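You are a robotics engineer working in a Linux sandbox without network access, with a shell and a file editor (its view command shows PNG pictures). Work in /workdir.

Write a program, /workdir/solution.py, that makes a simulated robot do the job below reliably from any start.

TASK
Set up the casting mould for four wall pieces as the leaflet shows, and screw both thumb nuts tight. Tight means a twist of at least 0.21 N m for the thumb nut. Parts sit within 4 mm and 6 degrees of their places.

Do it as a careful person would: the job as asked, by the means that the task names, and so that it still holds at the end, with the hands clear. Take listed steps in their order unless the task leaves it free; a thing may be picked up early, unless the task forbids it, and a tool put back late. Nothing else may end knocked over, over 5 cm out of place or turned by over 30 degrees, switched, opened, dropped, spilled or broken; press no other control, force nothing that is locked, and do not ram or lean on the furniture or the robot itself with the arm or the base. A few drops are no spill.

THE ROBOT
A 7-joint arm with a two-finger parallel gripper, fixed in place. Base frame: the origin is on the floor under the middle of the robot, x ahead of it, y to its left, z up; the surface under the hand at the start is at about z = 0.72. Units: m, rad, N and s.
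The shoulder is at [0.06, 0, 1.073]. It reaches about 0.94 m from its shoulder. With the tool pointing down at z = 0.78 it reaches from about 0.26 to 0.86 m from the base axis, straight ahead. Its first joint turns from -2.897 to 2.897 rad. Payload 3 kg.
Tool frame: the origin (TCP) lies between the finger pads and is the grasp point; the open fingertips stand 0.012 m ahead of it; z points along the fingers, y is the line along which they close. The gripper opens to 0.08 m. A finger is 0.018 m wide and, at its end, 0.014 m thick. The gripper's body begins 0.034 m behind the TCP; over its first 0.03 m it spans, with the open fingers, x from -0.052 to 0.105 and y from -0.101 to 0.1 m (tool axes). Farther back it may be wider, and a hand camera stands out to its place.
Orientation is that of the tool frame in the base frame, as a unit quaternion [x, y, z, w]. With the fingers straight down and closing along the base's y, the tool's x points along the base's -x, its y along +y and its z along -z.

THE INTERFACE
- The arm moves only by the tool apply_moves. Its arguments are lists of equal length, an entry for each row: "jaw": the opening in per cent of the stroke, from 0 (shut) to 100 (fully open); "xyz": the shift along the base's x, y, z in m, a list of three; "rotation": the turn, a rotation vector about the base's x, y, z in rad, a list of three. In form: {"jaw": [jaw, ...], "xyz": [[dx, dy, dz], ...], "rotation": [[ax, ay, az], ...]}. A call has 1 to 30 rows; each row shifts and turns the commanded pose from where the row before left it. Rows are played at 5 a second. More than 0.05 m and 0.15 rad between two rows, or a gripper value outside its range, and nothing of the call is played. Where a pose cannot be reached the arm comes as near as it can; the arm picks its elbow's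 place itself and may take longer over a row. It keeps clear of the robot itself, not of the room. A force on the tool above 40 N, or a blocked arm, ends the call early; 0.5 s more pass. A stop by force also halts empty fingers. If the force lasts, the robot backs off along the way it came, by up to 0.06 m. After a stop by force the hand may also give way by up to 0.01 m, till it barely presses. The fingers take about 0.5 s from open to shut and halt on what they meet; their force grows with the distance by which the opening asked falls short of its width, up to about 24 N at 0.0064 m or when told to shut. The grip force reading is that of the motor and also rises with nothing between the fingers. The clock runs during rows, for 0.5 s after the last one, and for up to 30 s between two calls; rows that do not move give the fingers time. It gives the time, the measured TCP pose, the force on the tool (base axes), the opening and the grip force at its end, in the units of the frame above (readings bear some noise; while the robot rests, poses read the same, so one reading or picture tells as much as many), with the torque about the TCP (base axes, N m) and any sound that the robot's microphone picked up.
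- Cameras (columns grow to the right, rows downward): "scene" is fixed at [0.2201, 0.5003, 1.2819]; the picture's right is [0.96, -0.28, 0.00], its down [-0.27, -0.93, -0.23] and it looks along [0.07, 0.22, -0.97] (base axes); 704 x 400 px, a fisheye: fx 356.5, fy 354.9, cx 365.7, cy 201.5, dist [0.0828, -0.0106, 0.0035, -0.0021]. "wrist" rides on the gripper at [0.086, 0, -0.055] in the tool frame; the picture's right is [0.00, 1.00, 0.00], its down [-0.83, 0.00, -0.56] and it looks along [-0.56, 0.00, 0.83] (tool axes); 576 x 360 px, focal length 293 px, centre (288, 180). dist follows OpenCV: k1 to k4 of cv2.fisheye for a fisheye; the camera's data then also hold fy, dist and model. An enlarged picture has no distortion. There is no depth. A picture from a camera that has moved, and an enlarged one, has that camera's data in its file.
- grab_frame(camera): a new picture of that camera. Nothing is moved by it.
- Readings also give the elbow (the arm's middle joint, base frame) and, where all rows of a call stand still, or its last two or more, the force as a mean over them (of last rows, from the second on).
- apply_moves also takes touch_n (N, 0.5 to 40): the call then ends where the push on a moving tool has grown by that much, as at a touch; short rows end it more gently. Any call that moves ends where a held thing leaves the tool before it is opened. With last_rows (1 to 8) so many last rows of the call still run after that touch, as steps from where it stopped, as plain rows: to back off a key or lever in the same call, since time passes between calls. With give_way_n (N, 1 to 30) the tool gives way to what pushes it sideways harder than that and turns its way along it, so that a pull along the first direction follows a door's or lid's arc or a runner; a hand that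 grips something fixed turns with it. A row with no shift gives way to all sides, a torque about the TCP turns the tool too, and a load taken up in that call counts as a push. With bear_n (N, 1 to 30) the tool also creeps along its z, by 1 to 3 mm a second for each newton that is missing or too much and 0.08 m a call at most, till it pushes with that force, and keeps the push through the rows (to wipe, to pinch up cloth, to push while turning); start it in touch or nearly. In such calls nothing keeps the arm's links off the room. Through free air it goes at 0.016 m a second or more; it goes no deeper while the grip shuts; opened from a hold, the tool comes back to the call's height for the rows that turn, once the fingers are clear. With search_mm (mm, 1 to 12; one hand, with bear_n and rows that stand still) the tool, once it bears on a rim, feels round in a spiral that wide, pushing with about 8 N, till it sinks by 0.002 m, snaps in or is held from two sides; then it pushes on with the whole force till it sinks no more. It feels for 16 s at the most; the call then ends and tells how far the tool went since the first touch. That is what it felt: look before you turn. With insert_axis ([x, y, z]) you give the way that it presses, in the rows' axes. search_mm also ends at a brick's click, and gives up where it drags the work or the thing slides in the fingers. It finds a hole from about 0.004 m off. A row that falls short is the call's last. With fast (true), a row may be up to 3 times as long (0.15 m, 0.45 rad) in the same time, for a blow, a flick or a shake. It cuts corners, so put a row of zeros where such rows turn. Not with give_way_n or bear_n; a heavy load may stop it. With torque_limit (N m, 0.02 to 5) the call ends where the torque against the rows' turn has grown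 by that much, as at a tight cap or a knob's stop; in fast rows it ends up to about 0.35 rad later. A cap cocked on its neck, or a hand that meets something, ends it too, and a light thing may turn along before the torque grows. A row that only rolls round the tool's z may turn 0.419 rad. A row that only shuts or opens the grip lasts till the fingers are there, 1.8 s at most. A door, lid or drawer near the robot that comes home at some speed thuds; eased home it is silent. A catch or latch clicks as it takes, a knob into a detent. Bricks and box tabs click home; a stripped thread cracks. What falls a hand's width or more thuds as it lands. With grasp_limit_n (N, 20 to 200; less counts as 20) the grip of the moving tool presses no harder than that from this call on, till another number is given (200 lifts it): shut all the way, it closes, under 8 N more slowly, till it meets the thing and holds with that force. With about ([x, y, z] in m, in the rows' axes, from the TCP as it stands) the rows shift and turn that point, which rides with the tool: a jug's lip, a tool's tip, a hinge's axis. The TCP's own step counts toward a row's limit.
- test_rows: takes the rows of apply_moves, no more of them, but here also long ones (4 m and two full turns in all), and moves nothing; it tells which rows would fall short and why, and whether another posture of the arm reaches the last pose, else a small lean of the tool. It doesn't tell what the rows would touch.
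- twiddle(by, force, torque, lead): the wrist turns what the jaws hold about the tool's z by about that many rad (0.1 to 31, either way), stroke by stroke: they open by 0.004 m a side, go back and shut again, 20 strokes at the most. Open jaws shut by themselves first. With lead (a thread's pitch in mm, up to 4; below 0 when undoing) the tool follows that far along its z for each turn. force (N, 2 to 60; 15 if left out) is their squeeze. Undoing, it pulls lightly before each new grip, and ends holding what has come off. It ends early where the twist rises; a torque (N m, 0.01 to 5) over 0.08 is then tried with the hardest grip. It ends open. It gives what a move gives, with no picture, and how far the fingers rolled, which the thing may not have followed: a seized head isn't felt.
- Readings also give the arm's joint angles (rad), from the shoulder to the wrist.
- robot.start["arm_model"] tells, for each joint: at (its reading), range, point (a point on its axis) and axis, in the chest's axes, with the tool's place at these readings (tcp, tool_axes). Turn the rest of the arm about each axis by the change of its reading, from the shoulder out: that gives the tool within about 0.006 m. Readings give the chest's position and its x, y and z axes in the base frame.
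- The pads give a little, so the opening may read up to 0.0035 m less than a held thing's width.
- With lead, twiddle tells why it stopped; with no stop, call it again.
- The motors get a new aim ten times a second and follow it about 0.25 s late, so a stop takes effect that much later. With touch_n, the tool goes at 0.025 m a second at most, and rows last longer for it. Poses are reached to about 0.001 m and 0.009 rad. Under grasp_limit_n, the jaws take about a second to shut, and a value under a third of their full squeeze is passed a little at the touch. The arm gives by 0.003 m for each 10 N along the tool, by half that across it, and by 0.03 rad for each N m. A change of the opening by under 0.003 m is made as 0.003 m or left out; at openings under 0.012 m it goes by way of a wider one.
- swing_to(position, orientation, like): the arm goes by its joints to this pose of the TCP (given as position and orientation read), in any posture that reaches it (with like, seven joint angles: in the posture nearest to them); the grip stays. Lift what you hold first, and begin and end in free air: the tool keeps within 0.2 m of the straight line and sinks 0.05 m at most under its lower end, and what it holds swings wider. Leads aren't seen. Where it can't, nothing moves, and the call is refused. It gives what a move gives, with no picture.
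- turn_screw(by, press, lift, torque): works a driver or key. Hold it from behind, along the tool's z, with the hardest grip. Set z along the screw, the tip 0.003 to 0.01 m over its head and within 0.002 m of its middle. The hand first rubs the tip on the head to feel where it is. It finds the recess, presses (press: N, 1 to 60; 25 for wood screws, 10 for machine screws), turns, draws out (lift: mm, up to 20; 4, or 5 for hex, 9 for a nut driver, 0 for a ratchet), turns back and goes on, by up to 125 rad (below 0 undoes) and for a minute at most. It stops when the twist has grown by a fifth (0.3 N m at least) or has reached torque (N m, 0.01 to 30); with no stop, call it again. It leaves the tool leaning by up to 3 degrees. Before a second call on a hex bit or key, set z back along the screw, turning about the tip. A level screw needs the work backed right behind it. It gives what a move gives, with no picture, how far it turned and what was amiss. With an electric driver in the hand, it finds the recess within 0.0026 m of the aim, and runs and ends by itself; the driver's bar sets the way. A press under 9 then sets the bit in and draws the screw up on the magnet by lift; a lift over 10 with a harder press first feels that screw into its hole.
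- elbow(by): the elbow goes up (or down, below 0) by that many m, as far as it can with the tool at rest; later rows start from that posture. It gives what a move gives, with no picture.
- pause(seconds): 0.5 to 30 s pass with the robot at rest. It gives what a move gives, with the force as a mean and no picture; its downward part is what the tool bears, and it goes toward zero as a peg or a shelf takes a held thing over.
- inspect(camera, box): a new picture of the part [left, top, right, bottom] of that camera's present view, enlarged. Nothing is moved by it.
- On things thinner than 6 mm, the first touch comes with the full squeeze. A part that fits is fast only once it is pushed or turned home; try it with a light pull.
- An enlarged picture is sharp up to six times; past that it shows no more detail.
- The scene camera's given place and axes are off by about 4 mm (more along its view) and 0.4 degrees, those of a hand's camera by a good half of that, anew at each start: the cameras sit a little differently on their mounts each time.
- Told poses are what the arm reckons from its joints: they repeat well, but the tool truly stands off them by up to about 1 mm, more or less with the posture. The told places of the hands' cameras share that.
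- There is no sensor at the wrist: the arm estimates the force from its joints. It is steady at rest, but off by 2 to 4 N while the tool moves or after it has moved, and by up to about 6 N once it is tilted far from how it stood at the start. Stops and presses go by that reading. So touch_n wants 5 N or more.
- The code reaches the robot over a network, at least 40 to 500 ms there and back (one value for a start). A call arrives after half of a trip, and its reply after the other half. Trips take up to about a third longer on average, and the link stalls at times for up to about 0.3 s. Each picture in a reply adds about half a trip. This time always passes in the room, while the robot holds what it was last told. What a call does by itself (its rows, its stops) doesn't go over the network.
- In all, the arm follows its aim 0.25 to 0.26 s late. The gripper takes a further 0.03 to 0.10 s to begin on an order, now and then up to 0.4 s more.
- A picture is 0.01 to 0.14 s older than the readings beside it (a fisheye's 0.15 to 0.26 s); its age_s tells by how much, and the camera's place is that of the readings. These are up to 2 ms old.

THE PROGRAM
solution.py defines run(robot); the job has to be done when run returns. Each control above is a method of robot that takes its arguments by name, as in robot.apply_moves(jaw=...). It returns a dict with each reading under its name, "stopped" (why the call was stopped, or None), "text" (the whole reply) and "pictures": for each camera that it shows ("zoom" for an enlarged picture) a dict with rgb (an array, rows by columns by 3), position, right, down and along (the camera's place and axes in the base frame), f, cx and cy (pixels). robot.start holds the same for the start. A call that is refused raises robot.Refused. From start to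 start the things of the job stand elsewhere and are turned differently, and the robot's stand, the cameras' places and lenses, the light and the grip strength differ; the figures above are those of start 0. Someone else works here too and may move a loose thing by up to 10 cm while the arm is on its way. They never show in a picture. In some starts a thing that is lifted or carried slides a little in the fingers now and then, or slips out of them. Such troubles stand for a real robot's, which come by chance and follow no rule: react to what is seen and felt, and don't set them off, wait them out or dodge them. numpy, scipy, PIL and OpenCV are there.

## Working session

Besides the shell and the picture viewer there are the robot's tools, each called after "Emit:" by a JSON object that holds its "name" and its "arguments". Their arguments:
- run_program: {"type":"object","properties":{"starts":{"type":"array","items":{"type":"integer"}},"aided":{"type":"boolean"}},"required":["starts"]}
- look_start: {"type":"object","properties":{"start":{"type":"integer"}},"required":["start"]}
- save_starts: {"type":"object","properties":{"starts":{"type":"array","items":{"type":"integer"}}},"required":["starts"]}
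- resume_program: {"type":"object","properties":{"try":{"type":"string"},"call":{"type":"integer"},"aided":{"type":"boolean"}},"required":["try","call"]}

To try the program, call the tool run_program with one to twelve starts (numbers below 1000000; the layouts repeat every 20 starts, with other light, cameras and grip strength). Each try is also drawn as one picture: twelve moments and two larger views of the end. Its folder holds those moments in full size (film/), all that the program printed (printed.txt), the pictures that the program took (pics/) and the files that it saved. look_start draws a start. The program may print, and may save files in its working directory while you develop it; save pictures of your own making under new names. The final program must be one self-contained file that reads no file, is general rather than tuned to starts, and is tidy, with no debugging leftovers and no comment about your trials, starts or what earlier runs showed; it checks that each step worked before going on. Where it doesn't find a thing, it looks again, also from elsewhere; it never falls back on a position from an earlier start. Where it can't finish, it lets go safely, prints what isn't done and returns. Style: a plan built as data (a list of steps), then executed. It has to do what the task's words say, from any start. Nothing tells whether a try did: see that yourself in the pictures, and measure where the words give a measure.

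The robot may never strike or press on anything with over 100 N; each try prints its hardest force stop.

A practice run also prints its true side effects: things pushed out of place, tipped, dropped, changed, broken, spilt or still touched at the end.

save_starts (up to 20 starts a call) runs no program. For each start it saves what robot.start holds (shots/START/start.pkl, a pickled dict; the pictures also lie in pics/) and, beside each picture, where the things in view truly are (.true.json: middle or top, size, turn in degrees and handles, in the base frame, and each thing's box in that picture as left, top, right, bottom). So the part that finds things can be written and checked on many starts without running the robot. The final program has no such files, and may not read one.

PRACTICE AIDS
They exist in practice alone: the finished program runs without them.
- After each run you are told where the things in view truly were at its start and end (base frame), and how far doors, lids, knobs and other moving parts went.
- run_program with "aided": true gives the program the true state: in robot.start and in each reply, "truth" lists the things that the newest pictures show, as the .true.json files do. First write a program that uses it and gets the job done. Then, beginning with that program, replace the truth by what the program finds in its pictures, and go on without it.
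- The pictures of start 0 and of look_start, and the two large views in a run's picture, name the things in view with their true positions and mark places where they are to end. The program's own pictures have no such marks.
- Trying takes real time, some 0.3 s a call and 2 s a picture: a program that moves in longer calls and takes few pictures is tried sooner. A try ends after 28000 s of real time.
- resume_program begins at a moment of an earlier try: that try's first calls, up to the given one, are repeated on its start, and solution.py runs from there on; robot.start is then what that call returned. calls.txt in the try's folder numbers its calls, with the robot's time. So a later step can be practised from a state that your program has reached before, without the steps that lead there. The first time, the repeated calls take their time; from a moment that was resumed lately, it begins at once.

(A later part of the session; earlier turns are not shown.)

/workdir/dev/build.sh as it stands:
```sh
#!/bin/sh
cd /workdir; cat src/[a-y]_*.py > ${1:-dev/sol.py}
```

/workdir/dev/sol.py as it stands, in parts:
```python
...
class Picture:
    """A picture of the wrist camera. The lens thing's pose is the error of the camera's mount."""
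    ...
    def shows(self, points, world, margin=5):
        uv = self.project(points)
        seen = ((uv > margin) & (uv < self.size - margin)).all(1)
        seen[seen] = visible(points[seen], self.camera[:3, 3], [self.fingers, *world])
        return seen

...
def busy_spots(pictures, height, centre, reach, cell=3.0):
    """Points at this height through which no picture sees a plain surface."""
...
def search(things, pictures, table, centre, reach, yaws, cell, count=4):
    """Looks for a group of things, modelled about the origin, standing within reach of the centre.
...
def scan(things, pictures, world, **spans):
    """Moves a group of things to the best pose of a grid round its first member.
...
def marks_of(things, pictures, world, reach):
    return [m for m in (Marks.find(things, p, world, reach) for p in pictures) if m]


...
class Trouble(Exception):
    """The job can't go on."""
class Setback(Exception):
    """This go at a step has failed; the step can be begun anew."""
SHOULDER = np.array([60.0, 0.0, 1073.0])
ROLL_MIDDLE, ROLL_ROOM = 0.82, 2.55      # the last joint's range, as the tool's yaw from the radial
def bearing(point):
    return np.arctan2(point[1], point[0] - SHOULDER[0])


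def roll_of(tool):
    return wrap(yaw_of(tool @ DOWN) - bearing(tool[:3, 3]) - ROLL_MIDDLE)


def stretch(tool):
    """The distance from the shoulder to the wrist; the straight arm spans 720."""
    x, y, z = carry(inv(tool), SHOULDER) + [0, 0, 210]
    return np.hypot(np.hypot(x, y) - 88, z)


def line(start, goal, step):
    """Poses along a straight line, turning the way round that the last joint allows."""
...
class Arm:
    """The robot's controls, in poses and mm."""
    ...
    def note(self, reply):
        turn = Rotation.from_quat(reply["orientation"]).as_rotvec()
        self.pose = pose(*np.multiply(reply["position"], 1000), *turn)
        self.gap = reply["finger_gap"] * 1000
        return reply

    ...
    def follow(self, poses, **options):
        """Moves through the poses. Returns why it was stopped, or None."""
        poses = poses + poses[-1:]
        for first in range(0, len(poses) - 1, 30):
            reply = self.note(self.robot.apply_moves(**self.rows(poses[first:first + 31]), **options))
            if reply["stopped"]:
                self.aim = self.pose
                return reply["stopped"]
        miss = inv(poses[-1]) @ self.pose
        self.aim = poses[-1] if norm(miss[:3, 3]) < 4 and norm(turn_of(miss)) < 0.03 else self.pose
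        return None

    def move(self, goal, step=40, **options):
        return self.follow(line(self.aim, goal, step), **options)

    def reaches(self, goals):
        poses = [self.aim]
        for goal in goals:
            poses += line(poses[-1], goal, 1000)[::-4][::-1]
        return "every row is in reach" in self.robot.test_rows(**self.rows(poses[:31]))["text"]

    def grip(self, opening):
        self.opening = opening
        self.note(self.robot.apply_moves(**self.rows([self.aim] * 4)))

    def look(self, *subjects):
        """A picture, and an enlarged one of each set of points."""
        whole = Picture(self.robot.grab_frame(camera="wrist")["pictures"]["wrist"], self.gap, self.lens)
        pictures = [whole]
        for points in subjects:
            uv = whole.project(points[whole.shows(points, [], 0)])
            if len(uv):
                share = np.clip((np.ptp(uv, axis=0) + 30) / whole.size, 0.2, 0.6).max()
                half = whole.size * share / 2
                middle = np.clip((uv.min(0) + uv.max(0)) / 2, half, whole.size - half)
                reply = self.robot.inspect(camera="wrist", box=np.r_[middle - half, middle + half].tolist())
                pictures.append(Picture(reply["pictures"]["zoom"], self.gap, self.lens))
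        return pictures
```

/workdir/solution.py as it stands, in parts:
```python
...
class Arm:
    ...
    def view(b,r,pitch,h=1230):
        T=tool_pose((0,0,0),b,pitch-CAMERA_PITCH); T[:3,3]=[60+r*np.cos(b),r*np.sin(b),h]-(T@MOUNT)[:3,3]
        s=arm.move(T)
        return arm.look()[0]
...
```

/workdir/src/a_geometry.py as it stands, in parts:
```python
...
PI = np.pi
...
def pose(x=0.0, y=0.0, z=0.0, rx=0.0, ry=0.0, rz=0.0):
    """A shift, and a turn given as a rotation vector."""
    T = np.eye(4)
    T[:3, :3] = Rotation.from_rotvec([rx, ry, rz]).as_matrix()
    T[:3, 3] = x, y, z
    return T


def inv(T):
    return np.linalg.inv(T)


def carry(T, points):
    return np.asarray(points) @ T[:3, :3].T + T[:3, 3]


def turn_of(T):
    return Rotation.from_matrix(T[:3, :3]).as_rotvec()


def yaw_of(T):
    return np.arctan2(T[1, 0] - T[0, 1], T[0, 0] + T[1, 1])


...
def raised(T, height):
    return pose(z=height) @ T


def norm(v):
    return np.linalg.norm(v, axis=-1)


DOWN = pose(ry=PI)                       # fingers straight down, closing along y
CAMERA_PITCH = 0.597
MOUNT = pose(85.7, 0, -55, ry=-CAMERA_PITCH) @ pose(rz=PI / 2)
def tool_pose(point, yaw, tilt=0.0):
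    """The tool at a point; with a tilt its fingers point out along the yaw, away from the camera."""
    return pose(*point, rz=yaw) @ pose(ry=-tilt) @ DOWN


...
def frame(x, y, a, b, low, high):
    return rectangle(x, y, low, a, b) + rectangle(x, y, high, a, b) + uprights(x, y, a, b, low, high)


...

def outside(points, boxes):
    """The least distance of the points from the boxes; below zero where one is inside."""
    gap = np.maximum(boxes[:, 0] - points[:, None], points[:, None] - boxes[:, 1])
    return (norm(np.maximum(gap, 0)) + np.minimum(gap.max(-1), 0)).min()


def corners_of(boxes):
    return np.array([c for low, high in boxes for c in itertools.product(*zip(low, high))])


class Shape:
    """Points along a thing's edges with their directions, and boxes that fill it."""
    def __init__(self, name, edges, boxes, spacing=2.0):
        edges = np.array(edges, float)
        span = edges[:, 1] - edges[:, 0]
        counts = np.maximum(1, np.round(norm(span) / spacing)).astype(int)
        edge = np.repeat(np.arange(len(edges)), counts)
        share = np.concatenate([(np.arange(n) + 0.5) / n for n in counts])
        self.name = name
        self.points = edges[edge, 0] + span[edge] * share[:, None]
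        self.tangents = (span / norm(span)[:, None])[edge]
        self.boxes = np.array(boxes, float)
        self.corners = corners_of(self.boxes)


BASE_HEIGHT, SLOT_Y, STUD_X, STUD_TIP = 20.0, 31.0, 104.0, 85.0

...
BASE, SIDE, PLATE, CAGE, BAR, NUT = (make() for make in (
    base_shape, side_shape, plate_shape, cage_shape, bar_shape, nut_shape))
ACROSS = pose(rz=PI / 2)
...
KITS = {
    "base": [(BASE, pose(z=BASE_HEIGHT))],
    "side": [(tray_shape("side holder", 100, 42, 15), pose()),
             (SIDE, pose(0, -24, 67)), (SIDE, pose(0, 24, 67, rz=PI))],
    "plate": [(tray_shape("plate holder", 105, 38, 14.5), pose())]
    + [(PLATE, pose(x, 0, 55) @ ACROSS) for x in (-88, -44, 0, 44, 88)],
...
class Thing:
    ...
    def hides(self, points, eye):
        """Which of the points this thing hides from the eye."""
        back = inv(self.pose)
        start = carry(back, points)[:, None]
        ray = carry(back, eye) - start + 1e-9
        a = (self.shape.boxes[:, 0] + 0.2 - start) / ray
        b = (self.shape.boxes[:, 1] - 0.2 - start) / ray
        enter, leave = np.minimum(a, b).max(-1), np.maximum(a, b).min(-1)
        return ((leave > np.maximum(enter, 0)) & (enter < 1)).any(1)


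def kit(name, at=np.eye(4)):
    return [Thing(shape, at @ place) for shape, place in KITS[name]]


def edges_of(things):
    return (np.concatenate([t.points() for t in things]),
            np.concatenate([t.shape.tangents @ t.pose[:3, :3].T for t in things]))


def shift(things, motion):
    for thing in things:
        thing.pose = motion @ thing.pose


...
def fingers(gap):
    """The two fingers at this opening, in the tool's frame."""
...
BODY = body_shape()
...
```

```bash
cd /workdir; python - <<'EOF'
s=open('src/a_geometry.py').read()
s=s.replace('''        self.corners = corners_of(self.boxes)
''','''        self.corners = corners_of(self.boxes)
        self.probes = np.concatenate([self.corners, self.points[::max(1, round(8 / spacing))]])
        self.radius = norm(self.corners).max()
''')
s=s.replace('''        return ((leave > np.maximum(enter, 0)) & (enter < 1)).any(1)
''','''        return ((leave > np.maximum(enter, 0)) & (enter < 1)).any(1)

    def distances(self, points):
        """How far each point is from this thing; below zero inside it."""
        points = carry(inv(self.pose), points)[:, None]
        gap = np.maximum(self.shape.boxes[:, 0] - points, points - self.shape.boxes[:, 1])
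        return (norm(np.maximum(gap, 0)) + np.minimum(gap.max(-1), 0)).min(1)

    def distance(self, other):
        if norm((self.pose - other.pose)[:3, 3]) > self.shape.radius + other.shape.radius + 30:
            return 30.0
        return min(a.distances(carry(b.pose, b.shape.probes)).min() for a, b in ((self, other), (other, self)))
''')
a=s.index('def outside('); b=s.index('def corners_of')
s=s[:a]+s[b:]
s=s.replace('''def corners_of(boxes):
    return np.array([c for low, high in boxes for c in itertools.product(*zip(low, high))])


''','').replace("corners_of(self.boxes)","np.array([c for box in self.boxes for c in itertools.product(*box.T)])")
open('src/a_geometry.py','w').write(s)
s=open('src/c_arm.py').read()
s=s.replace('''        miss = inv(poses[-1]) @ self.pose
        self.aim = poses[-1] if norm(miss[:3, 3]) < 4 and norm(turn_of(miss)) < 0.03 else self.pose
        return None

    def move(self, goal, step=40, **options):
        return self.follow(line(self.aim, goal, step), **options)
''','''        miss = inv(poses[-1]) @ self.pose
        self.aim = poses[-1] @ pose(*0.3 * miss[:3, 3], *0.3 * turn_of(miss))
        return None if near(self.pose, poses[-1], 6, 0.04) else "the pose is out of reach"

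    def move(self, goal, step=40, **options):
        return self.follow(line(self.aim, goal, step), **options)

    def settle(self, goal):
        """Takes out what a move has left of the way to the goal."""
        for _ in range(3):
            if near(self.pose, goal, 0.7, 0.006) or self.follow(line(self.pose, goal, 10)):
                return
''')
a=s.index('    def reaches('); b=s.index('    def grip(')
s=s[:a]+s[b:]
open('src/c_arm.py','w').write(s)
s=open('src/a_geometry.py').read()
s=s.replace('''DOWN = pose(ry=PI)''','''def near(a, b, distance, angle):
    return norm((a - b)[:3, 3]) < distance and norm(turn_of(inv(a) @ b)) < angle


DOWN = pose(ry=PI)''')
open('src/a_geometry.py','w').write(s)
EOF
cat > src/d_job.py <<'EOF'


# ---------------------------------------------------------------- the job

@dataclass(frozen=True)
class Kind:
    """How a kind of part is handled."""
    width: float        # between the faces that the fingers take
    entry: float        # how far over its seat it first meets the mould
    ways: int           # in how many ways round it fits its seat
    holds: tuple        # where to take it, the best first: (along it, over its top, tilt of the tool)

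    def grips(self):
        """Poses of the tool in the part's frame, with a price for each."""
        turns = max(self.ways, 2)
        return [(tool_pose((0, 0, 0), k * 2 * PI / turns) @ DOWN @ tool_pose((x, 0, z), 0, tilt), 0.25 * rank)
                for rank, (x, z, tilt) in enumerate(self.holds) for k in range(turns)]

    def places(self, seat):
        return [seat @ pose(rz=k * 2 * PI / self.ways) for k in range(self.ways)]


KINDS = {
    "side": Kind(12, 12, 1, ((0, -5, 0), (0, 0, 0), (-22, 2, 0), (22, 2, 0), (0, 0, 0.2), (0, 0, -0.2))),
    "plate": Kind(10, 50, 2, ((0, -3, 0), (0, -1, 0.2), (0, -1, -0.2))),
    "cage": Kind(12, 45, 2, ((0, -0.5, 0), (0, 1, 0.2), (0, 1, -0.2))),
    "bar": Kind(22, 21, 2, ((-36, 2, 0), (0, 2, 0), (-36, 4, 0.2), (-36, 4, -0.2), (36, 2, 0))),
    "nut": Kind(31, 3, 12, ((0, -1.5, 0), (0, 3, 0), (0, 0.5, 0.2), (0, 0.5, -0.2), (0, 1.5, 0.33),
                            (0, 1.5, -0.4), (0, 2, -0.6))),
}
PICK_PLAY, RELEASE_PLAY = 12, 6          # how much wider than the part the fingers open
AWKWARD, IMPOSSIBLE = 3.0, 25.0          # costs of a grasp
NUT_SET, NUT_TIGHT = 99.5, 92.0          # the nut's top over the base: on the stud's tip, and on the bar
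TORQUE = 0.3                             # N m


class Job:
    def __init__(self, robot):
        self.arm = Arm(robot)
        self.table = 720.0
        self.mould = []                  # the base, and what has been set into it
        self.stock = []                  # groups on the table: a holder with its parts, or a part alone
        self.scenery = []
        self.clutter = np.zeros((0, 3))
        self.held = self.grip = None     # the part in the fingers, and the tool's pose in its frame

    @property
    def base(self):
        return self.mould[0].pose

    def world(self, without=None):
        return [t for group in (self.mould, self.scenery, *self.stock) for t in group if t is not without]

    def group_of(self, part):
        return next(group for group in self.stock if part in group)

    def supply(self, name):
        return [t for group in self.stock for t in group if t.shape.name == name]

    # ---- moving

    def room(self, thing, world):
        """The distance of a thing from the table and from all that stands on it."""
        least = carry(thing.pose, thing.shape.corners)[:, 2].min() - self.table
        close = self.clutter[norm(self.clutter - thing.pose[:3, 3]) < thing.shape.radius + 30]
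        return min([least, 30.0, *thing.distances(close), *(thing.distance(t) for t in world)])

    def hand_room(self, tool, opening, world):
        return self.room(Thing(BODY, tool), world), self.room(Thing(fingers(round(opening)), tool), world)

    def strain(self, tool, opening, world):
        """How unwelcome a pose of the hand is: too near things, or near the arm's limits."""
        body, tips = self.hand_room(tool, opening, world)
        roll, span = abs(roll_of(tool)), stretch(tool)
        return (max(0, 1 - body / 20) ** 2 + max(0, 4 - body) + 2 * max(0, 1.2 - tips)
                + max(0, span - 660) / 40 + max(0, span - 708)
                + 0.05 * roll ** 2 + 200 * max(0, roll - ROLL_ROOM))

    def check_move(self, stopped):
        if self.held and self.arm.gap < KINDS[self.held.shape.name].width - 6:
            self.mislay()
        if stopped:
            raise Setback(f"a move was stopped: {stopped}")

    def go(self, goal, step=40, **options):
        self.check_move(self.arm.move(goal, step, **options))

    def travel(self, goal):
        """Up, across at the lowest clear height, and down."""
        start, world = self.arm.aim, self.world()
        for height in self.table + np.array([190, 240, 290, 350]):
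            a, b = (raised(T, max(0, height - T[2, 3])) for T in (start, goal))
            across = line(a, b, 40)
            movers = [Thing(BODY, T) for T in across]
            if self.held:
                movers += [Thing(self.held.shape, T @ inv(self.grip)) for T in across]
            if all(self.room(thing, world) > 12 for thing in movers):
                break
        self.check_move(self.arm.follow(line(start, a, 30) + across + line(b, goal, 30)))

    def vantage(self, point, distance, turns=(0,), tilts=(-0.3, 0.0)):
        """A pose from which the camera has the point in the middle of its free view."""
        options = []
        for turn, tilt in itertools.product(turns, tilts):
            tool = tool_pose((0, 0, 0), bearing(point) + turn, tilt)
            tool[:3, 3] = point - carry(tool @ MOUNT, [0, -0.06 * distance, distance])
            options.append(tool)
        return min(options, key=lambda tool: self.strain(tool, 80, self.world()))

    # ---- finding things

    def overview(self, towards, radius=380, pitch=0.3):
        tool = tool_pose((0, 0, 0), towards, pitch - CAMERA_PITCH)
        eye = [SHOULDER[0] + radius * np.cos(towards), radius * np.sin(towards), self.table + 510]
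        tool[:3, 3] = eye - (tool @ MOUNT)[:3, 3]
        self.travel(tool)
        return self.arm.look()[0]

    def sweep(self, shifted=0.0):
        """Pictures of the whole work area, from a zigzag of places."""
        bearings = bearing(self.base[:3, 3]) + shifted + np.linspace(-0.95, 0.95, 10)
        if bearing(self.arm.aim[:3, 3]) > bearings.mean():
            bearings = bearings[::-1]
        return [self.overview(b, *((330, 0.4), (510, 0.2))[k % 2]) for k, b in enumerate(bearings)]

    def find_base(self):
        self.arm.opening = 80
        self.go(raised(self.arm.aim, max(0, self.table + 380 - self.arm.aim[2, 3])))
        first = 0.6 * bearing(self.arm.aim[:3, 3])
        for radius in (380, 520):
            for towards in sorted(np.radians(np.arange(-90, 91, 30)), key=lambda b: abs(b - first)):
                picture = self.overview(towards, radius)
                score, at = search(kit("base"), [picture], self.table, picture.told[:3, 3], 560,
                                   np.arange(0, PI, 0.035), 2.5)[0]
                if score > 0.68 and 300 < norm(at[:2, 3]) < 900:
                    self.mould = kit("base", at if at[:2, 1] @ at[:2, 3] > 0 else at @ pose(rz=PI))
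                    return
        raise Trouble("the mould's base is not in sight")

    def calibrate(self, views):
        """Finds the base's pose and the error of the camera's mount from views of the base."""
        marks = []
        for pictures in views:
            copy = [Thing(BASE, self.base)]
            if pictures[0].shows(copy[0].points(), []).mean() > 0.7:
                scan(copy, pictures[:1], copy, x=(20, 2), y=(20, 2), z=(9, 3), rz=(0.03, 0.015))
                if fit(copy, pictures, copy, (3, 3, 3, 0.01, 0.01, 0.02), (2.5, 1.5, 1, 0.6)) > 0.6:
                    marks += marks_of(copy, pictures, copy, 0.6)
        score = fit(self.mould, [p for pictures in views for p in pictures], self.mould, (10, 10, 2, 0, 0, 0.1),
                    (20, 8, 3, 1), (4, 4, 5, 0.008, 0.008, 0.008), marks)
        if score < 0.65:
            raise Setback("the views of the base don't agree")
        self.table = self.base[2, 3] - BASE_HEIGHT

    def survey(self):
        """Finds the base, calibrates the camera on it, and maps the table."""
        self.stock, self.scenery = [], []
        self.find_base()
        views, points = [], self.mould[0].points()
        halves = [points[BASE.points[:, 0] < 0], points[BASE.points[:, 0] > 0]]
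        for turn, tilt in ((-PI / 2, -0.5), (-PI / 2, 0), (0, 0), (PI / 2, 0), (PI / 2, -0.5)):
            self.travel(self.vantage(self.base[:3, 3] + [0, 0, 20], 270, [0.8 * turn], [tilt]))
            views.append(self.arm.look(*halves))
        pictures = self.sweep()
        self.calibrate(views + [[p] for p in pictures])
        self.find_leaflet(pictures)
        for name, count in (("plate", 1), ("cage", 1), ("side", 1), ("bar", 1), ("nut", 2)):
            for _ in range(count):
                group = self.discover(kit(name), pictures) or self.discover(kit(name), self.sweep(0.1))
                if not group:
                    raise Trouble(f"a {name} is not in sight")
                self.stock.append(group)
        spots = busy_spots(pictures, self.table + 40, self.base[:3, 3], 700)
        for thing in self.world():
            spots = spots[thing.distances(spots) > 48]
        self.clutter = np.concatenate([spots + [0, 0, up] for up in (0, 28, 56)])

    def find_leaflet(self, pictures):
        score, at = search(kit("leaflet")[:1], pictures, self.table, carry(self.base, [0, 220, 0]), 220,
                           yaw_of(self.base) + np.arange(-0.5, 0.5, 0.01), 2.5)[0]
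        if score > 0.6:
            self.scenery = kit("leaflet", at)
            scan(self.scenery, pictures, [], x=(60, 3), y=(3, 3))
            fit(self.scenery, pictures, [], (10, 3, 0, 0, 0, 0.02), (5, 3))

    def discover(self, model, pictures, centre=None, reach=600, yaws=np.arange(0, PI, 0.035)):
        """Looks for a group, modelled about the origin, at places that nothing else has. Returns it or None."""
        small = model[0].shape is NUT
        centre = self.base[:3, 3] if centre is None else centre
        world, best, least = self.world(), None, 0.55
        for score, at in search(model, pictures, self.table, centre, reach, [0, PI / 12] if small else yaws,
                                1.5 if small or reach < 300 else 2.5, 8):
            group = [Thing(t.shape, at @ t.pose) for t in model]
            if score < (0.55 if small else 0.22) or any(group[0].distance(t) < -2 for t in world):
                continue
            borne = fit(group, pictures, world + group, (4, 4, 0, 0, 0, 0.05), (4, 2.5, 1.5))
            if borne > least:
                best, least = group, borne + 0.08
        return best

    def relocate(self, group, pictures, reach, yaws):
        """Finds a known group again, wherever it has got to within reach."""
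        foot = pose(*group[0].pose[:2, 3], self.table, rz=yaw_of(group[0].pose))
        self.stock.remove(group)
        found = self.discover([Thing(t.shape, inv(foot) @ t.pose) for t in group], pictures, foot[:3, 3],
                              reach, yaw_of(foot) + yaws)
        self.stock.append(group)
        if found:
            shift(group, found[0].pose @ inv(group[0].pose))
        return bool(found)

    def sight(self, group):
        """Looks where the group stands now: from close by, then from farther off, then everywhere."""
        middle = np.r_[group[0].pose[:2, 3], group[-1].pose[2, 3]]
        self.arm.opening = 80
        self.travel(self.vantage(middle, 300))
        pictures = self.arm.look()
        if self.relocate(group, pictures, 130, np.arange(-0.6, 0.61, 0.03)):
            return
        pictures = []
        for turn in (-0.8, 0.8):
            self.travel(self.vantage(middle, 420, [turn]))
            pictures += self.arm.look()
        everyway = np.arange(-PI, PI, 0.035)
        if not (self.relocate(group, pictures, 250, everyway) or self.relocate(group, self.sweep(), 600, everyway)):
            raise Setback(f"the {group[-1].shape.name} is not in sight")

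    def pinpoint(self, part):
        """Measures a part from just over it. Tells whether it is there."""
        group, world = self.group_of(part), self.world()
        pictures = self.arm.look(part.points())
        scan(group, pictures[:1], world, x=(6, 1.5), y=(6, 1.5), rz=(0.04, 0.02))
        fit(group, pictures, world, (3, 3, 0.7, 0, 0, 0.1))
        return fit([part], pictures, world, (1, 1, 0.5, 0.01, 0.005, 0.01), (1.2, 0.8, 0.6)) > 0.4

    # ---- taking and putting down

    def release_height(self, place, grip, kind, world):
        """How far over its seat a part has to be let go for the hand to keep clear."""
        for height in range(0, 31):
            body, tips = self.hand_room(raised(place, height) @ grip, kind.width + RELEASE_PLAY, world)
            if body > 2.5 and tips > 0.8:
                break
        return height

    def best_place(self, kind, places, grip, world):
        """Of places that come to the same, the one that suits the hand: (cost, place, release height)."""
        options = []
        for place in sorted(places, key=lambda p: abs(roll_of(p @ grip)))[:5]:
            height = self.release_height(place, grip, kind, world)
            cost = self.strain(raised(place, height) @ grip, kind.width + RELEASE_PLAY, world) + 0.05 * height
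            options.append((cost, place, height))
        return min(options, key=lambda option: option[0])

    def best_grip(self, part, places=(), world=None, upright=False):
        """The grip that suits the part where it is and where it is to go: (cost, grip)."""
        kind = KINDS[part.shape.name]
        world = self.world(part) if world is None else world
        options = sorted(((price + self.strain(part.pose @ grip, kind.width + PICK_PLAY, world), grip)
                          for grip, price in kind.grips() if not upright or grip[2, 2] < -0.999),
                         key=lambda option: option[0])
        best = options[0] if not places else (np.inf, None)
        for cost, grip in options if places else ():
            if cost < best[0]:
                cost += self.best_place(kind, places, grip, world)[0]
                best = min(best, (cost, grip), key=lambda option: option[0])
        return best

    def take(self, part, places=(), upright=False):
        """Grips a part that has just been sighted, and lifts it."""
        kind = KINDS[part.shape.name]
        cost, grip = self.best_grip(part, places, upright=upright)
        if cost > IMPOSSIBLE:
            raise Setback(f"there is no room to take the {part.shape.name}")
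        self.arm.opening = kind.width + PICK_PLAY
        sighted = part.pose
        self.travel(raised(part.pose @ grip, 28))
        if not self.pinpoint(part) or norm((part.pose - sighted)[:3, 3]) > 8:
            raise Setback(f"the {part.shape.name} is not where it was")
        self.go(raised(part.pose @ grip, 22), 10)
        self.arm.settle(raised(part.pose @ grip, 22))
        self.go(raised(self.arm.aim, -22), 4, touch_n=10)
        self.arm.grip(0)
        if abs(self.arm.gap - kind.width + 1.2) > 3.5:
            self.arm.grip(kind.width + PICK_PLAY)
            raise Setback(f"the fingers have missed the {part.shape.name}")
        group = self.group_of(part)
        group.remove(part)
        self.stock = [g for g in self.stock if g]
        self.held, self.grip = part, inv(part.pose) @ self.arm.pose
        self.go(raised(self.arm.aim, 65), 12)

    def feel(self, pictures):
        """Measures how the held part sits in the fingers."""
        part, tool = self.held, pictures[0].tool
        part.pose = tool @ inv(self.grip)
        scan([part], pictures[1:], [part], x=(6, 1), z=(6, 1), ry=(0.12, 0.02))
        score = fit([part], pictures[1:], [part], (3, 1, 3, 0.005, 0.08, 0.01))
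        self.grip = inv(part.pose) @ tool
        return score

    def look_at_held(self):
        self.held.pose = self.arm.pose @ inv(self.grip)
        pictures = self.arm.look(self.held.points())
        if self.feel(pictures) < 0.35:
            raise Setback(f"the {self.held.shape.name} doesn't sit right in the fingers")
        return pictures

    def let_go(self):
        part, self.held = self.held, None
        part.pose = self.arm.pose @ inv(self.grip)
        self.arm.grip(KINDS[part.shape.name].width + RELEASE_PLAY)
        return part

    def mislay(self):
        raise Trouble(f"the {self.held.shape.name} has slipped out")

    def finished_world(self, without):
        """The table as it will be when the bar and the nuts are due."""
        parts = [Thing(KITS[step.part][-1][0], self.base @ step.seat) for step in PLAN if step.action == "set_in"]
        return (self.mould[:1] + self.scenery + [t for t in parts if t.shape is not without.shape]
                + [group[0] for group in self.stock if group[0] is not without])

    def free_spot(self, part):
        """A pose on the table, within the area that the kit takes up, where the part is easy to take."""
        now, later = self.world(part), self.finished_world(part)
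        outline = cv2.convexHull(np.concatenate([self.area, part.points()[:, :2]]).astype(np.float32))
        spots = []
        for x, y in itertools.product(range(-360, 361, 20), range(-220, 101, 20)):
            spot = self.base @ pose(x, y, KITS[part.shape.name][0][1][2, 3] - BASE_HEIGHT)
            if all(cv2.pointPolygonTest(outline, (float(u), float(v)), True) > -5
                   for u, v, _ in carry(spot, part.shape.corners[::2])):
                spots.append(spot)
        best = np.inf, None
        for spot in sorted(spots, key=lambda s: norm((s - part.pose)[:3, 3])):
            there = Thing(part.shape, raised(spot, 40))
            if min(Thing(part.shape, spot).distance(t) for t in now) > 25 and self.room(there, []) > 25:
                cost = self.best_grip(Thing(part.shape, spot), world=later + now, upright=True)[0]
                best = min(best, (cost, spot), key=lambda option: option[0])
                if cost < 0.4:
                    break
        return best[1]

    def put_down(self, spot):
        """Lays the held part on the table."""
        kind = KINDS[self.held.shape.name]
        self.look_at_held()
        _, place, _ = self.best_place(kind, kind.places(spot), self.grip, self.world())
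        self.travel(raised(place, 15) @ self.grip)
        self.check_move(self.arm.move(raised(place, 0.5) @ self.grip, 2.5, touch_n=10) and None)
        part = self.let_go()
        part.pose = place
        self.stock.append([part])
        self.go(raised(self.arm.aim, 40), 12)

    def move_aside(self, part):
        spot = self.free_spot(part)
        if spot is not None:
            self.take(part, KINDS[part.shape.name].places(spot))
            self.put_down(spot)

    # ---- the steps

    def map_table(self, step):
        self.survey()
        self.area = np.concatenate([t.points()[:, :2] for t in self.world() if t not in self.scenery])

    def make_room(self, step):
        """Lays a part elsewhere if the hand couldn't take it once the mould stands."""
        if self.held:
            self.put_down(self.free_spot(self.held))
        for part in self.supply(step.part):
            if self.best_grip(part, world=self.finished_world(part), upright=True)[0] > AWKWARD:
                self.sight(self.group_of(part))
                self.move_aside(part)

    def fetch(self, step):
        kind = KINDS[step.part]
        upright = step.part == "nut"
        places = kind.places(self.base @ step.seat)
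        supply = self.supply(step.part)
        if not supply:
            raise Trouble(f"no {step.part} is left")
        part = min(supply, key=lambda p: self.best_grip(p, places, upright=upright)[0])
        self.sight(self.group_of(part))
        if upright and self.best_grip(part, upright=True)[0] > self.best_grip(part)[0] + AWKWARD:
            self.move_aside(part)
            self.sight(self.group_of(part))
        self.take(part, places, upright)

    def align(self, seat, kind):
        """Brings the held part right over its seat. Returns its place in the base's frame."""
        _, place, _ = self.best_place(kind, kind.places(self.base @ seat), self.grip, self.world())
        seat = inv(self.base) @ place
        goal = raised(place, kind.entry + 14) @ self.grip
        if near(self.arm.aim, goal, 60, 0.3):
            self.go(raised(self.arm.aim, max(0, (goal - self.arm.aim)[2, 3])), 8)
            self.go(goal, 8)
        else:
            self.travel(goal)
        for _ in range(4):
            pictures = self.look_at_held()
            world = self.world() + [self.held]
            scan(self.mould, pictures[:1], world, x=(3, 1), y=(3, 1))
            if fit(self.mould, pictures, world, (1.5, 1.5, 1, 0.002, 0.002, 0.006)) < 0.45:
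                raise Setback("the mould doesn't look as it should")
            goal = raised(self.base @ seat, kind.entry + 7) @ self.grip
            close = near(raised(goal, (self.arm.pose - goal)[2, 3]), self.arm.pose, 2.5, 0.03)
            self.go(goal, 6)
            self.arm.settle(goal)
            if close:
                return seat
        raise Setback(f"the {self.held.shape.name} doesn't come to rest over its seat")

    def lower(self, seat, height):
        """Lowers the held part till it touches or is this high over its seat. Returns how far it fell short."""
        goal = raised(self.base @ seat, height) @ self.grip
        for _ in range(2):
            stopped = self.arm.move(raised(self.arm.aim, (goal - self.arm.pose)[2, 3]), 3, touch_n=10)
            self.check_move(None)
            short = (self.arm.pose - goal)[2, 3]
            if not stopped or short < 1.5:
                break
        return short

    def offset_from_seat(self, part, seat):
        """Looks at a part in the mould. Returns its pose relative to its seat, or None if it isn't there."""
        part.pose = self.base @ seat
        world = self.world(part) + [part]
        pictures = self.arm.look(part.points())
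        rest = [t for t in self.mould if t is not part]
        fit(rest, pictures, world, (1.5, 1.5, 1, 0.002, 0.002, 0.006))
        part.pose = raised(self.base @ seat, 12)
        scan([part], pictures, world, x=(2, 1), y=(2, 1), z=(14, 1))
        if fit([part], pictures, world, (1.5, 1.5, 3, 0.02, 0.02, 0.2 if part.shape is NUT else 0.02)) < 0.4:
            return None
        return inv(self.base @ seat) @ part.pose

    def set_in(self, step):
        """Fetches a part, sets it into the mould and sees that it sits."""
        kind = KINDS[step.part]
        if not self.held:
            self.fetch(step)
        seat = self.align(step.seat, kind)
        height = self.release_height(self.base @ seat, self.grip, kind, self.world()) + 0.3
        if self.lower(seat, height) > 2:
            raise Setback(f"the {step.part} doesn't go in")
        part = self.let_go()
        self.go(raised(self.arm.aim, 55 - height), 10)
        offset = self.offset_from_seat(part, seat)
        if offset is None or not near(offset, np.eye(4), 2.5, 0.06):
            raise Trouble(f"the {step.part} doesn't sit")
        part.pose = self.base @ seat
        self.mould.append(part)

    def screw_on(self, step):
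        """Fetches a nut, sets it on its stud and screws it tight."""
        kind = KINDS["nut"]
        if not self.held:
            self.fetch(step)
        seat = self.align(step.seat, kind)
        if self.lower(seat, 0) > 3:
            raise Setback("the nut doesn't go on")
        nut, self.held = self.held, None
        for _ in range(6):
            reply = self.arm.twiddle(by=25, force=20, torque=TORQUE, lead=1.25)
            if "rose to the torque" in reply["text"]:
                break
        self.go(raised(self.arm.aim, 40), 10)
        seat = raised(seat, NUT_TIGHT - NUT_SET)
        offset = self.offset_from_seat(nut, seat)
        if offset is None or norm(offset[:3, 3]) > 2:
            raise Trouble("the nut doesn't sit")
        self.mould.append(nut)

    def withdraw(self, step):
        self.travel(self.vantage(self.base[:3, 3] + [0, 0, 50], 320))


@dataclass(frozen=True, eq=False)
class Step:
    words: str
    action: str
    part: str = ""
    seat: np.ndarray = None              # in the base's frame


PLAN = [
    Step("find the kit", "map_table"),
    Step("lay the clamp bar ready", "make_room", "bar"),
    Step("lay the thumb nuts ready", "make_room", "nut"),
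    Step("set the far side into its slot", "set_in", "side", pose(0, SLOT_Y, 50, rz=PI)),
    Step("set the near side into its slot", "set_in", "side", pose(0, -SLOT_Y, 50)),
    *(Step(f"set plate {n} into its grooves", "set_in", "plate", pose(x, 0, 50) @ ACROSS)
      for n, x in enumerate((0, -36, 36, -72, 72), 1)),
    *(Step(f"hang cage {n} in its notches", "set_in", "cage", pose(x, 0, 64) @ ACROSS)
      for n, x in enumerate((-54, -18, 18, 54), 1)),
    Step("lay the clamp bar on the studs", "set_in", "bar", pose(0, 0, 76)),
    Step("screw the left thumb nut tight", "screw_on", "nut", pose(-STUD_X, 0, NUT_SET)),
    Step("screw the right thumb nut tight", "screw_on", "nut", pose(STUD_X, 0, NUT_SET)),
    Step("take the hand away", "withdraw"),
]
GOES = 6


def perform(job, step):
    for _ in range(GOES):
        try:
            return getattr(job, step.action)(step)
        except Setback as setback:
            print(f"{step.words}: {setback}")
    raise Trouble(f"{GOES} goes have failed")


def run(robot):
    job = Job(robot)
    for number, step in enumerate(PLAN):
        try:
            perform(job, step)
        except (Trouble, robot.Refused) as trouble:
            print(f"Stopped, as {trouble}. Not done: {'; '.join(s.words for s in PLAN[number:])}.")
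            return
    print("The mould is set up and both thumb nuts are tight.")
EOF
python - <<'EOF'
s=open('/workdir/src/c_arm.py').read()
s=s.replace('''    def look(self''','''    def twiddle(self, **options):
        reply = self.note(self.robot.twiddle(**options))
        self.aim, self.opening = self.pose, self.gap
        return reply

    def look(self''')
open('/workdir/src/c_arm.py','w').write(s)
EOF
cat > dev/z_log.py <<'EOF'


# ======== development logging
import sys, time, pickle, traceback
_log=open('log.txt','w'); _calls=[0]; _dumps=[]
def _w(*a): print(f'[{_calls[0]}]',*a,file=_log,flush=True)
def _p6(T): return ' '.join(f'{v:.1f}' for v in T[:3,3])+' / '+' '.join(f'{v:.1f}' for v in np.degrees(turn_of(T)))
class _Robot:
    def __init__(s,r): s._r=r; s.start=r.start; s.Refused=r.Refused
    def __getattr__(s,n):
        f=getattr(s._r,n)
        def g(**k):
            r=f(**k); _calls[0]+=1
            for p in (r.get('pictures') or {}).values(): p['call']=_calls[0]
            if n not in('grab_frame','inspect'):
                extra=[l for l in r['text'].split('\n') if l.split(':')[0] not in('clock','position','orientation','wrist_force','mean force','torque','finger_gap','grasp_force','joint angles','elbow','chest position','chest axes') and 'joints allow' not in l]
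                _w('   ',n,len(k.get('jaw',[])),{a:b for a,b in k.items() if a not in('jaw','xyz','rotation')} or '',f"t{r.get('clock')}",r.get('position'),'F',r.get('wrist_force'),'T',r.get('torque'),'gap',r.get('finger_gap'),r.get('grasp_force'),' | '.join(extra))
            return r
        return g
_Pinit=Picture.__init__
def _pi(s,data,gap,lens): _Pinit(s,data,gap,lens); s.call=data.get('call'); s.gap=gap
Picture.__init__=_pi
_fit=fit
def fit(things,pictures,world,*a,**k):
    before=things[0].pose; s=_fit(things,pictures,world,*a,**k); who=sys._getframe(1).f_code.co_name
    if who not in('calibrate',) or len(pictures)>3:
        _w('  fit',who,things[0].shape.name,len(things),f'{s:.2f}','at',_p6(things[0].pose),'d',_p6(inv(before)@things[0].pose))
        _dumps.append(dict(who=who,score=s,call=_calls[0],lens=pictures[0].lens.pose,pics=[(p.call,p.gap) for p in pictures],before=before,things=[(t.shape.name,t.pose) for t in things],world=[(t.shape.name,t.pose) for t in world]))
    return s
def _trace(cls,name,show):
    f=getattr(cls,name)
    def g(s,*a,**k):
        t=time.process_time(); r=f(s,*a,**k); _w(' ',name,show(s,a,r),f'({time.process_time()-t:.1f}s)'); return r
    setattr(cls,name,g)
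_trace(Job,'calibrate',lambda s,a,r:_p6(s.base)+' lens '+_p6(s.arm.lens.pose))
_trace(Job,'best_grip',lambda s,a,r:f'{a[0].shape.name} {r[0]:.2f} '+(_p6(r[1]@DOWN) if r[1] is not None else ''))
_trace(Job,'feel',lambda s,a,r:f'{s.held.shape.name} {r:.2f} grip '+_p6(s.grip@DOWN))
_trace(Job,'lower',lambda s,a,r:f'height {a[1]} short {r:.1f}')
_trace(Job,'offset_from_seat',lambda s,a,r:'None' if r is None else _p6(r))
_trace(Job,'free_spot',lambda s,a,r:'None' if r is None else _p6(inv(s.base)@r))
_trace(Arm,'settle',lambda s,a,r:_p6(inv(a[0])@s.pose))
_perform=perform
def perform(job,step): _w('STEP',step.words); return _perform(job,step)
_print=print
def print(*a,**k):
    if 'file' not in k: _print(f'[{_calls[0]}]','!!',*a,file=_log,flush=True); _print(f'[{_calls[0]}]',*a)
    else: _print(*a,**k)
_run=run
def run(robot):
    t=time.time()
    try: _run(_Robot(robot))
    finally: pickle.dump(_dumps,open('fits.pkl','wb')); _w('real',time.time()-t,'cpu',time.process_time())
EOF
cat > dev/mk.sh <<'EOF'
#!/bin/sh
cd /workdir; dev/build.sh; cat dev/sol.py dev/z_log.py > solution.py; python -m pyflakes dev/sol.py 2>/dev/null; python -c "import sys; sys.path.insert(0,'dev'); import sol"
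EOF
chmod +x dev/mk.sh; dev/mk.sh
```

```text
(no output)
```

Emit:
{"name": "run_program", "arguments": {"starts": [0]}}

```text
start 0: the program ran to its end; ended at 318 s after 181 calls; force stops 0; side effects: none; picture: runs/012_start0/film.png
truly, at the start (base frame, m): mould side middle [0.256, 0.699, 0.756], turned -37.0 degrees; mould side middle [0.285, 0.738, 0.756], turned 143.0 degrees; mould plate middle [0.063, 0.638, 0.75], turned -40.0 degrees; mould plate middle [0.096, 0.609, 0.75], turned -40.0 degrees; mould plate middle [0.13, 0.581, 0.75], turned -40.0 degrees; mould plate middle [0.164, 0.553, 0.75], turned -40.0 degrees; mould plate middle [0.197, 0.524, 0.75], turned -40.0 degrees; wire cage middle [0.598, 0.309, 0.758], turned -42.0 degrees; wire cage middle [0.633, 0.277, 0.758], turned -42.0 degrees; wire cage middle [0.669, 0.245, 0.758], turned -42.0 degrees; wire cage middle [0.705, 0.212, 0.758], turned -42.0 degrees; clamp bar middle [0.374, 0.259, 0.726], turned -53.0 degrees; thumb nut middle [0.503, 0.281, 0.728], turned 119.0 degrees; thumb nut middle [0.333, 0.398, 0.728], turned 161.0 degrees; plate holder middle [0.13, 0.581, 0.727], turned -40.0 degrees; wash tile middle [-0.071, 0.707, 0.724], turned -42.0 degrees
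truly, at the end (base frame, m): mould side middle [0.432, 0.489, 0.759], turned 135.0 degrees; mould side middle [0.389, 0.445, 0.759], turned -45.0 degrees; mould plate middle [0.063, 0.638, 0.75], turned -40.0 degrees; mould plate middle [0.096, 0.609, 0.75], turned -40.0 degrees; mould plate middle [0.13, 0.581, 0.75], turned -40.0 degrees; mould plate middle [0.385, 0.492, 0.765], turned -45.0 degrees; mould plate middle [0.411, 0.467, 0.765], turned -45.0 degrees; wire cage middle [0.633, 0.277, 0.758], turned -42.0 degrees; wire cage middle [0.669, 0.245, 0.758], turned -42.0 degrees; wire cage middle [0.705, 0.212, 0.758], turned -42.0 degrees; clamp bar middle [0.284, 0.367, 0.726], turned -45.0 degrees; leaflet middle [0.632, 0.507, 0.853], turned -45.0 degrees; side holder middle [0.271, 0.718, 0.727], turned -37.0 degrees; plate holder middle [0.13, 0.581, 0.727], turned -40.0 degrees; cage holder middle [0.651, 0.261, 0.746], turned -42.0 degrees
[181] Stopped, as the plate doesn't sit. Not done: set plate 2 into its grooves; set plate 3 into its grooves; set plate 4 into its grooves; set plate 5 into its grooves; hang cage 1 in its notches; hang cage 2 in its notches; hang cage 3 in its notches; hang cage 4 in its notches; lay the clamp bar on the studs; screw the left thumb nut tight; screw the right thumb nut tight; take the hand away.
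```

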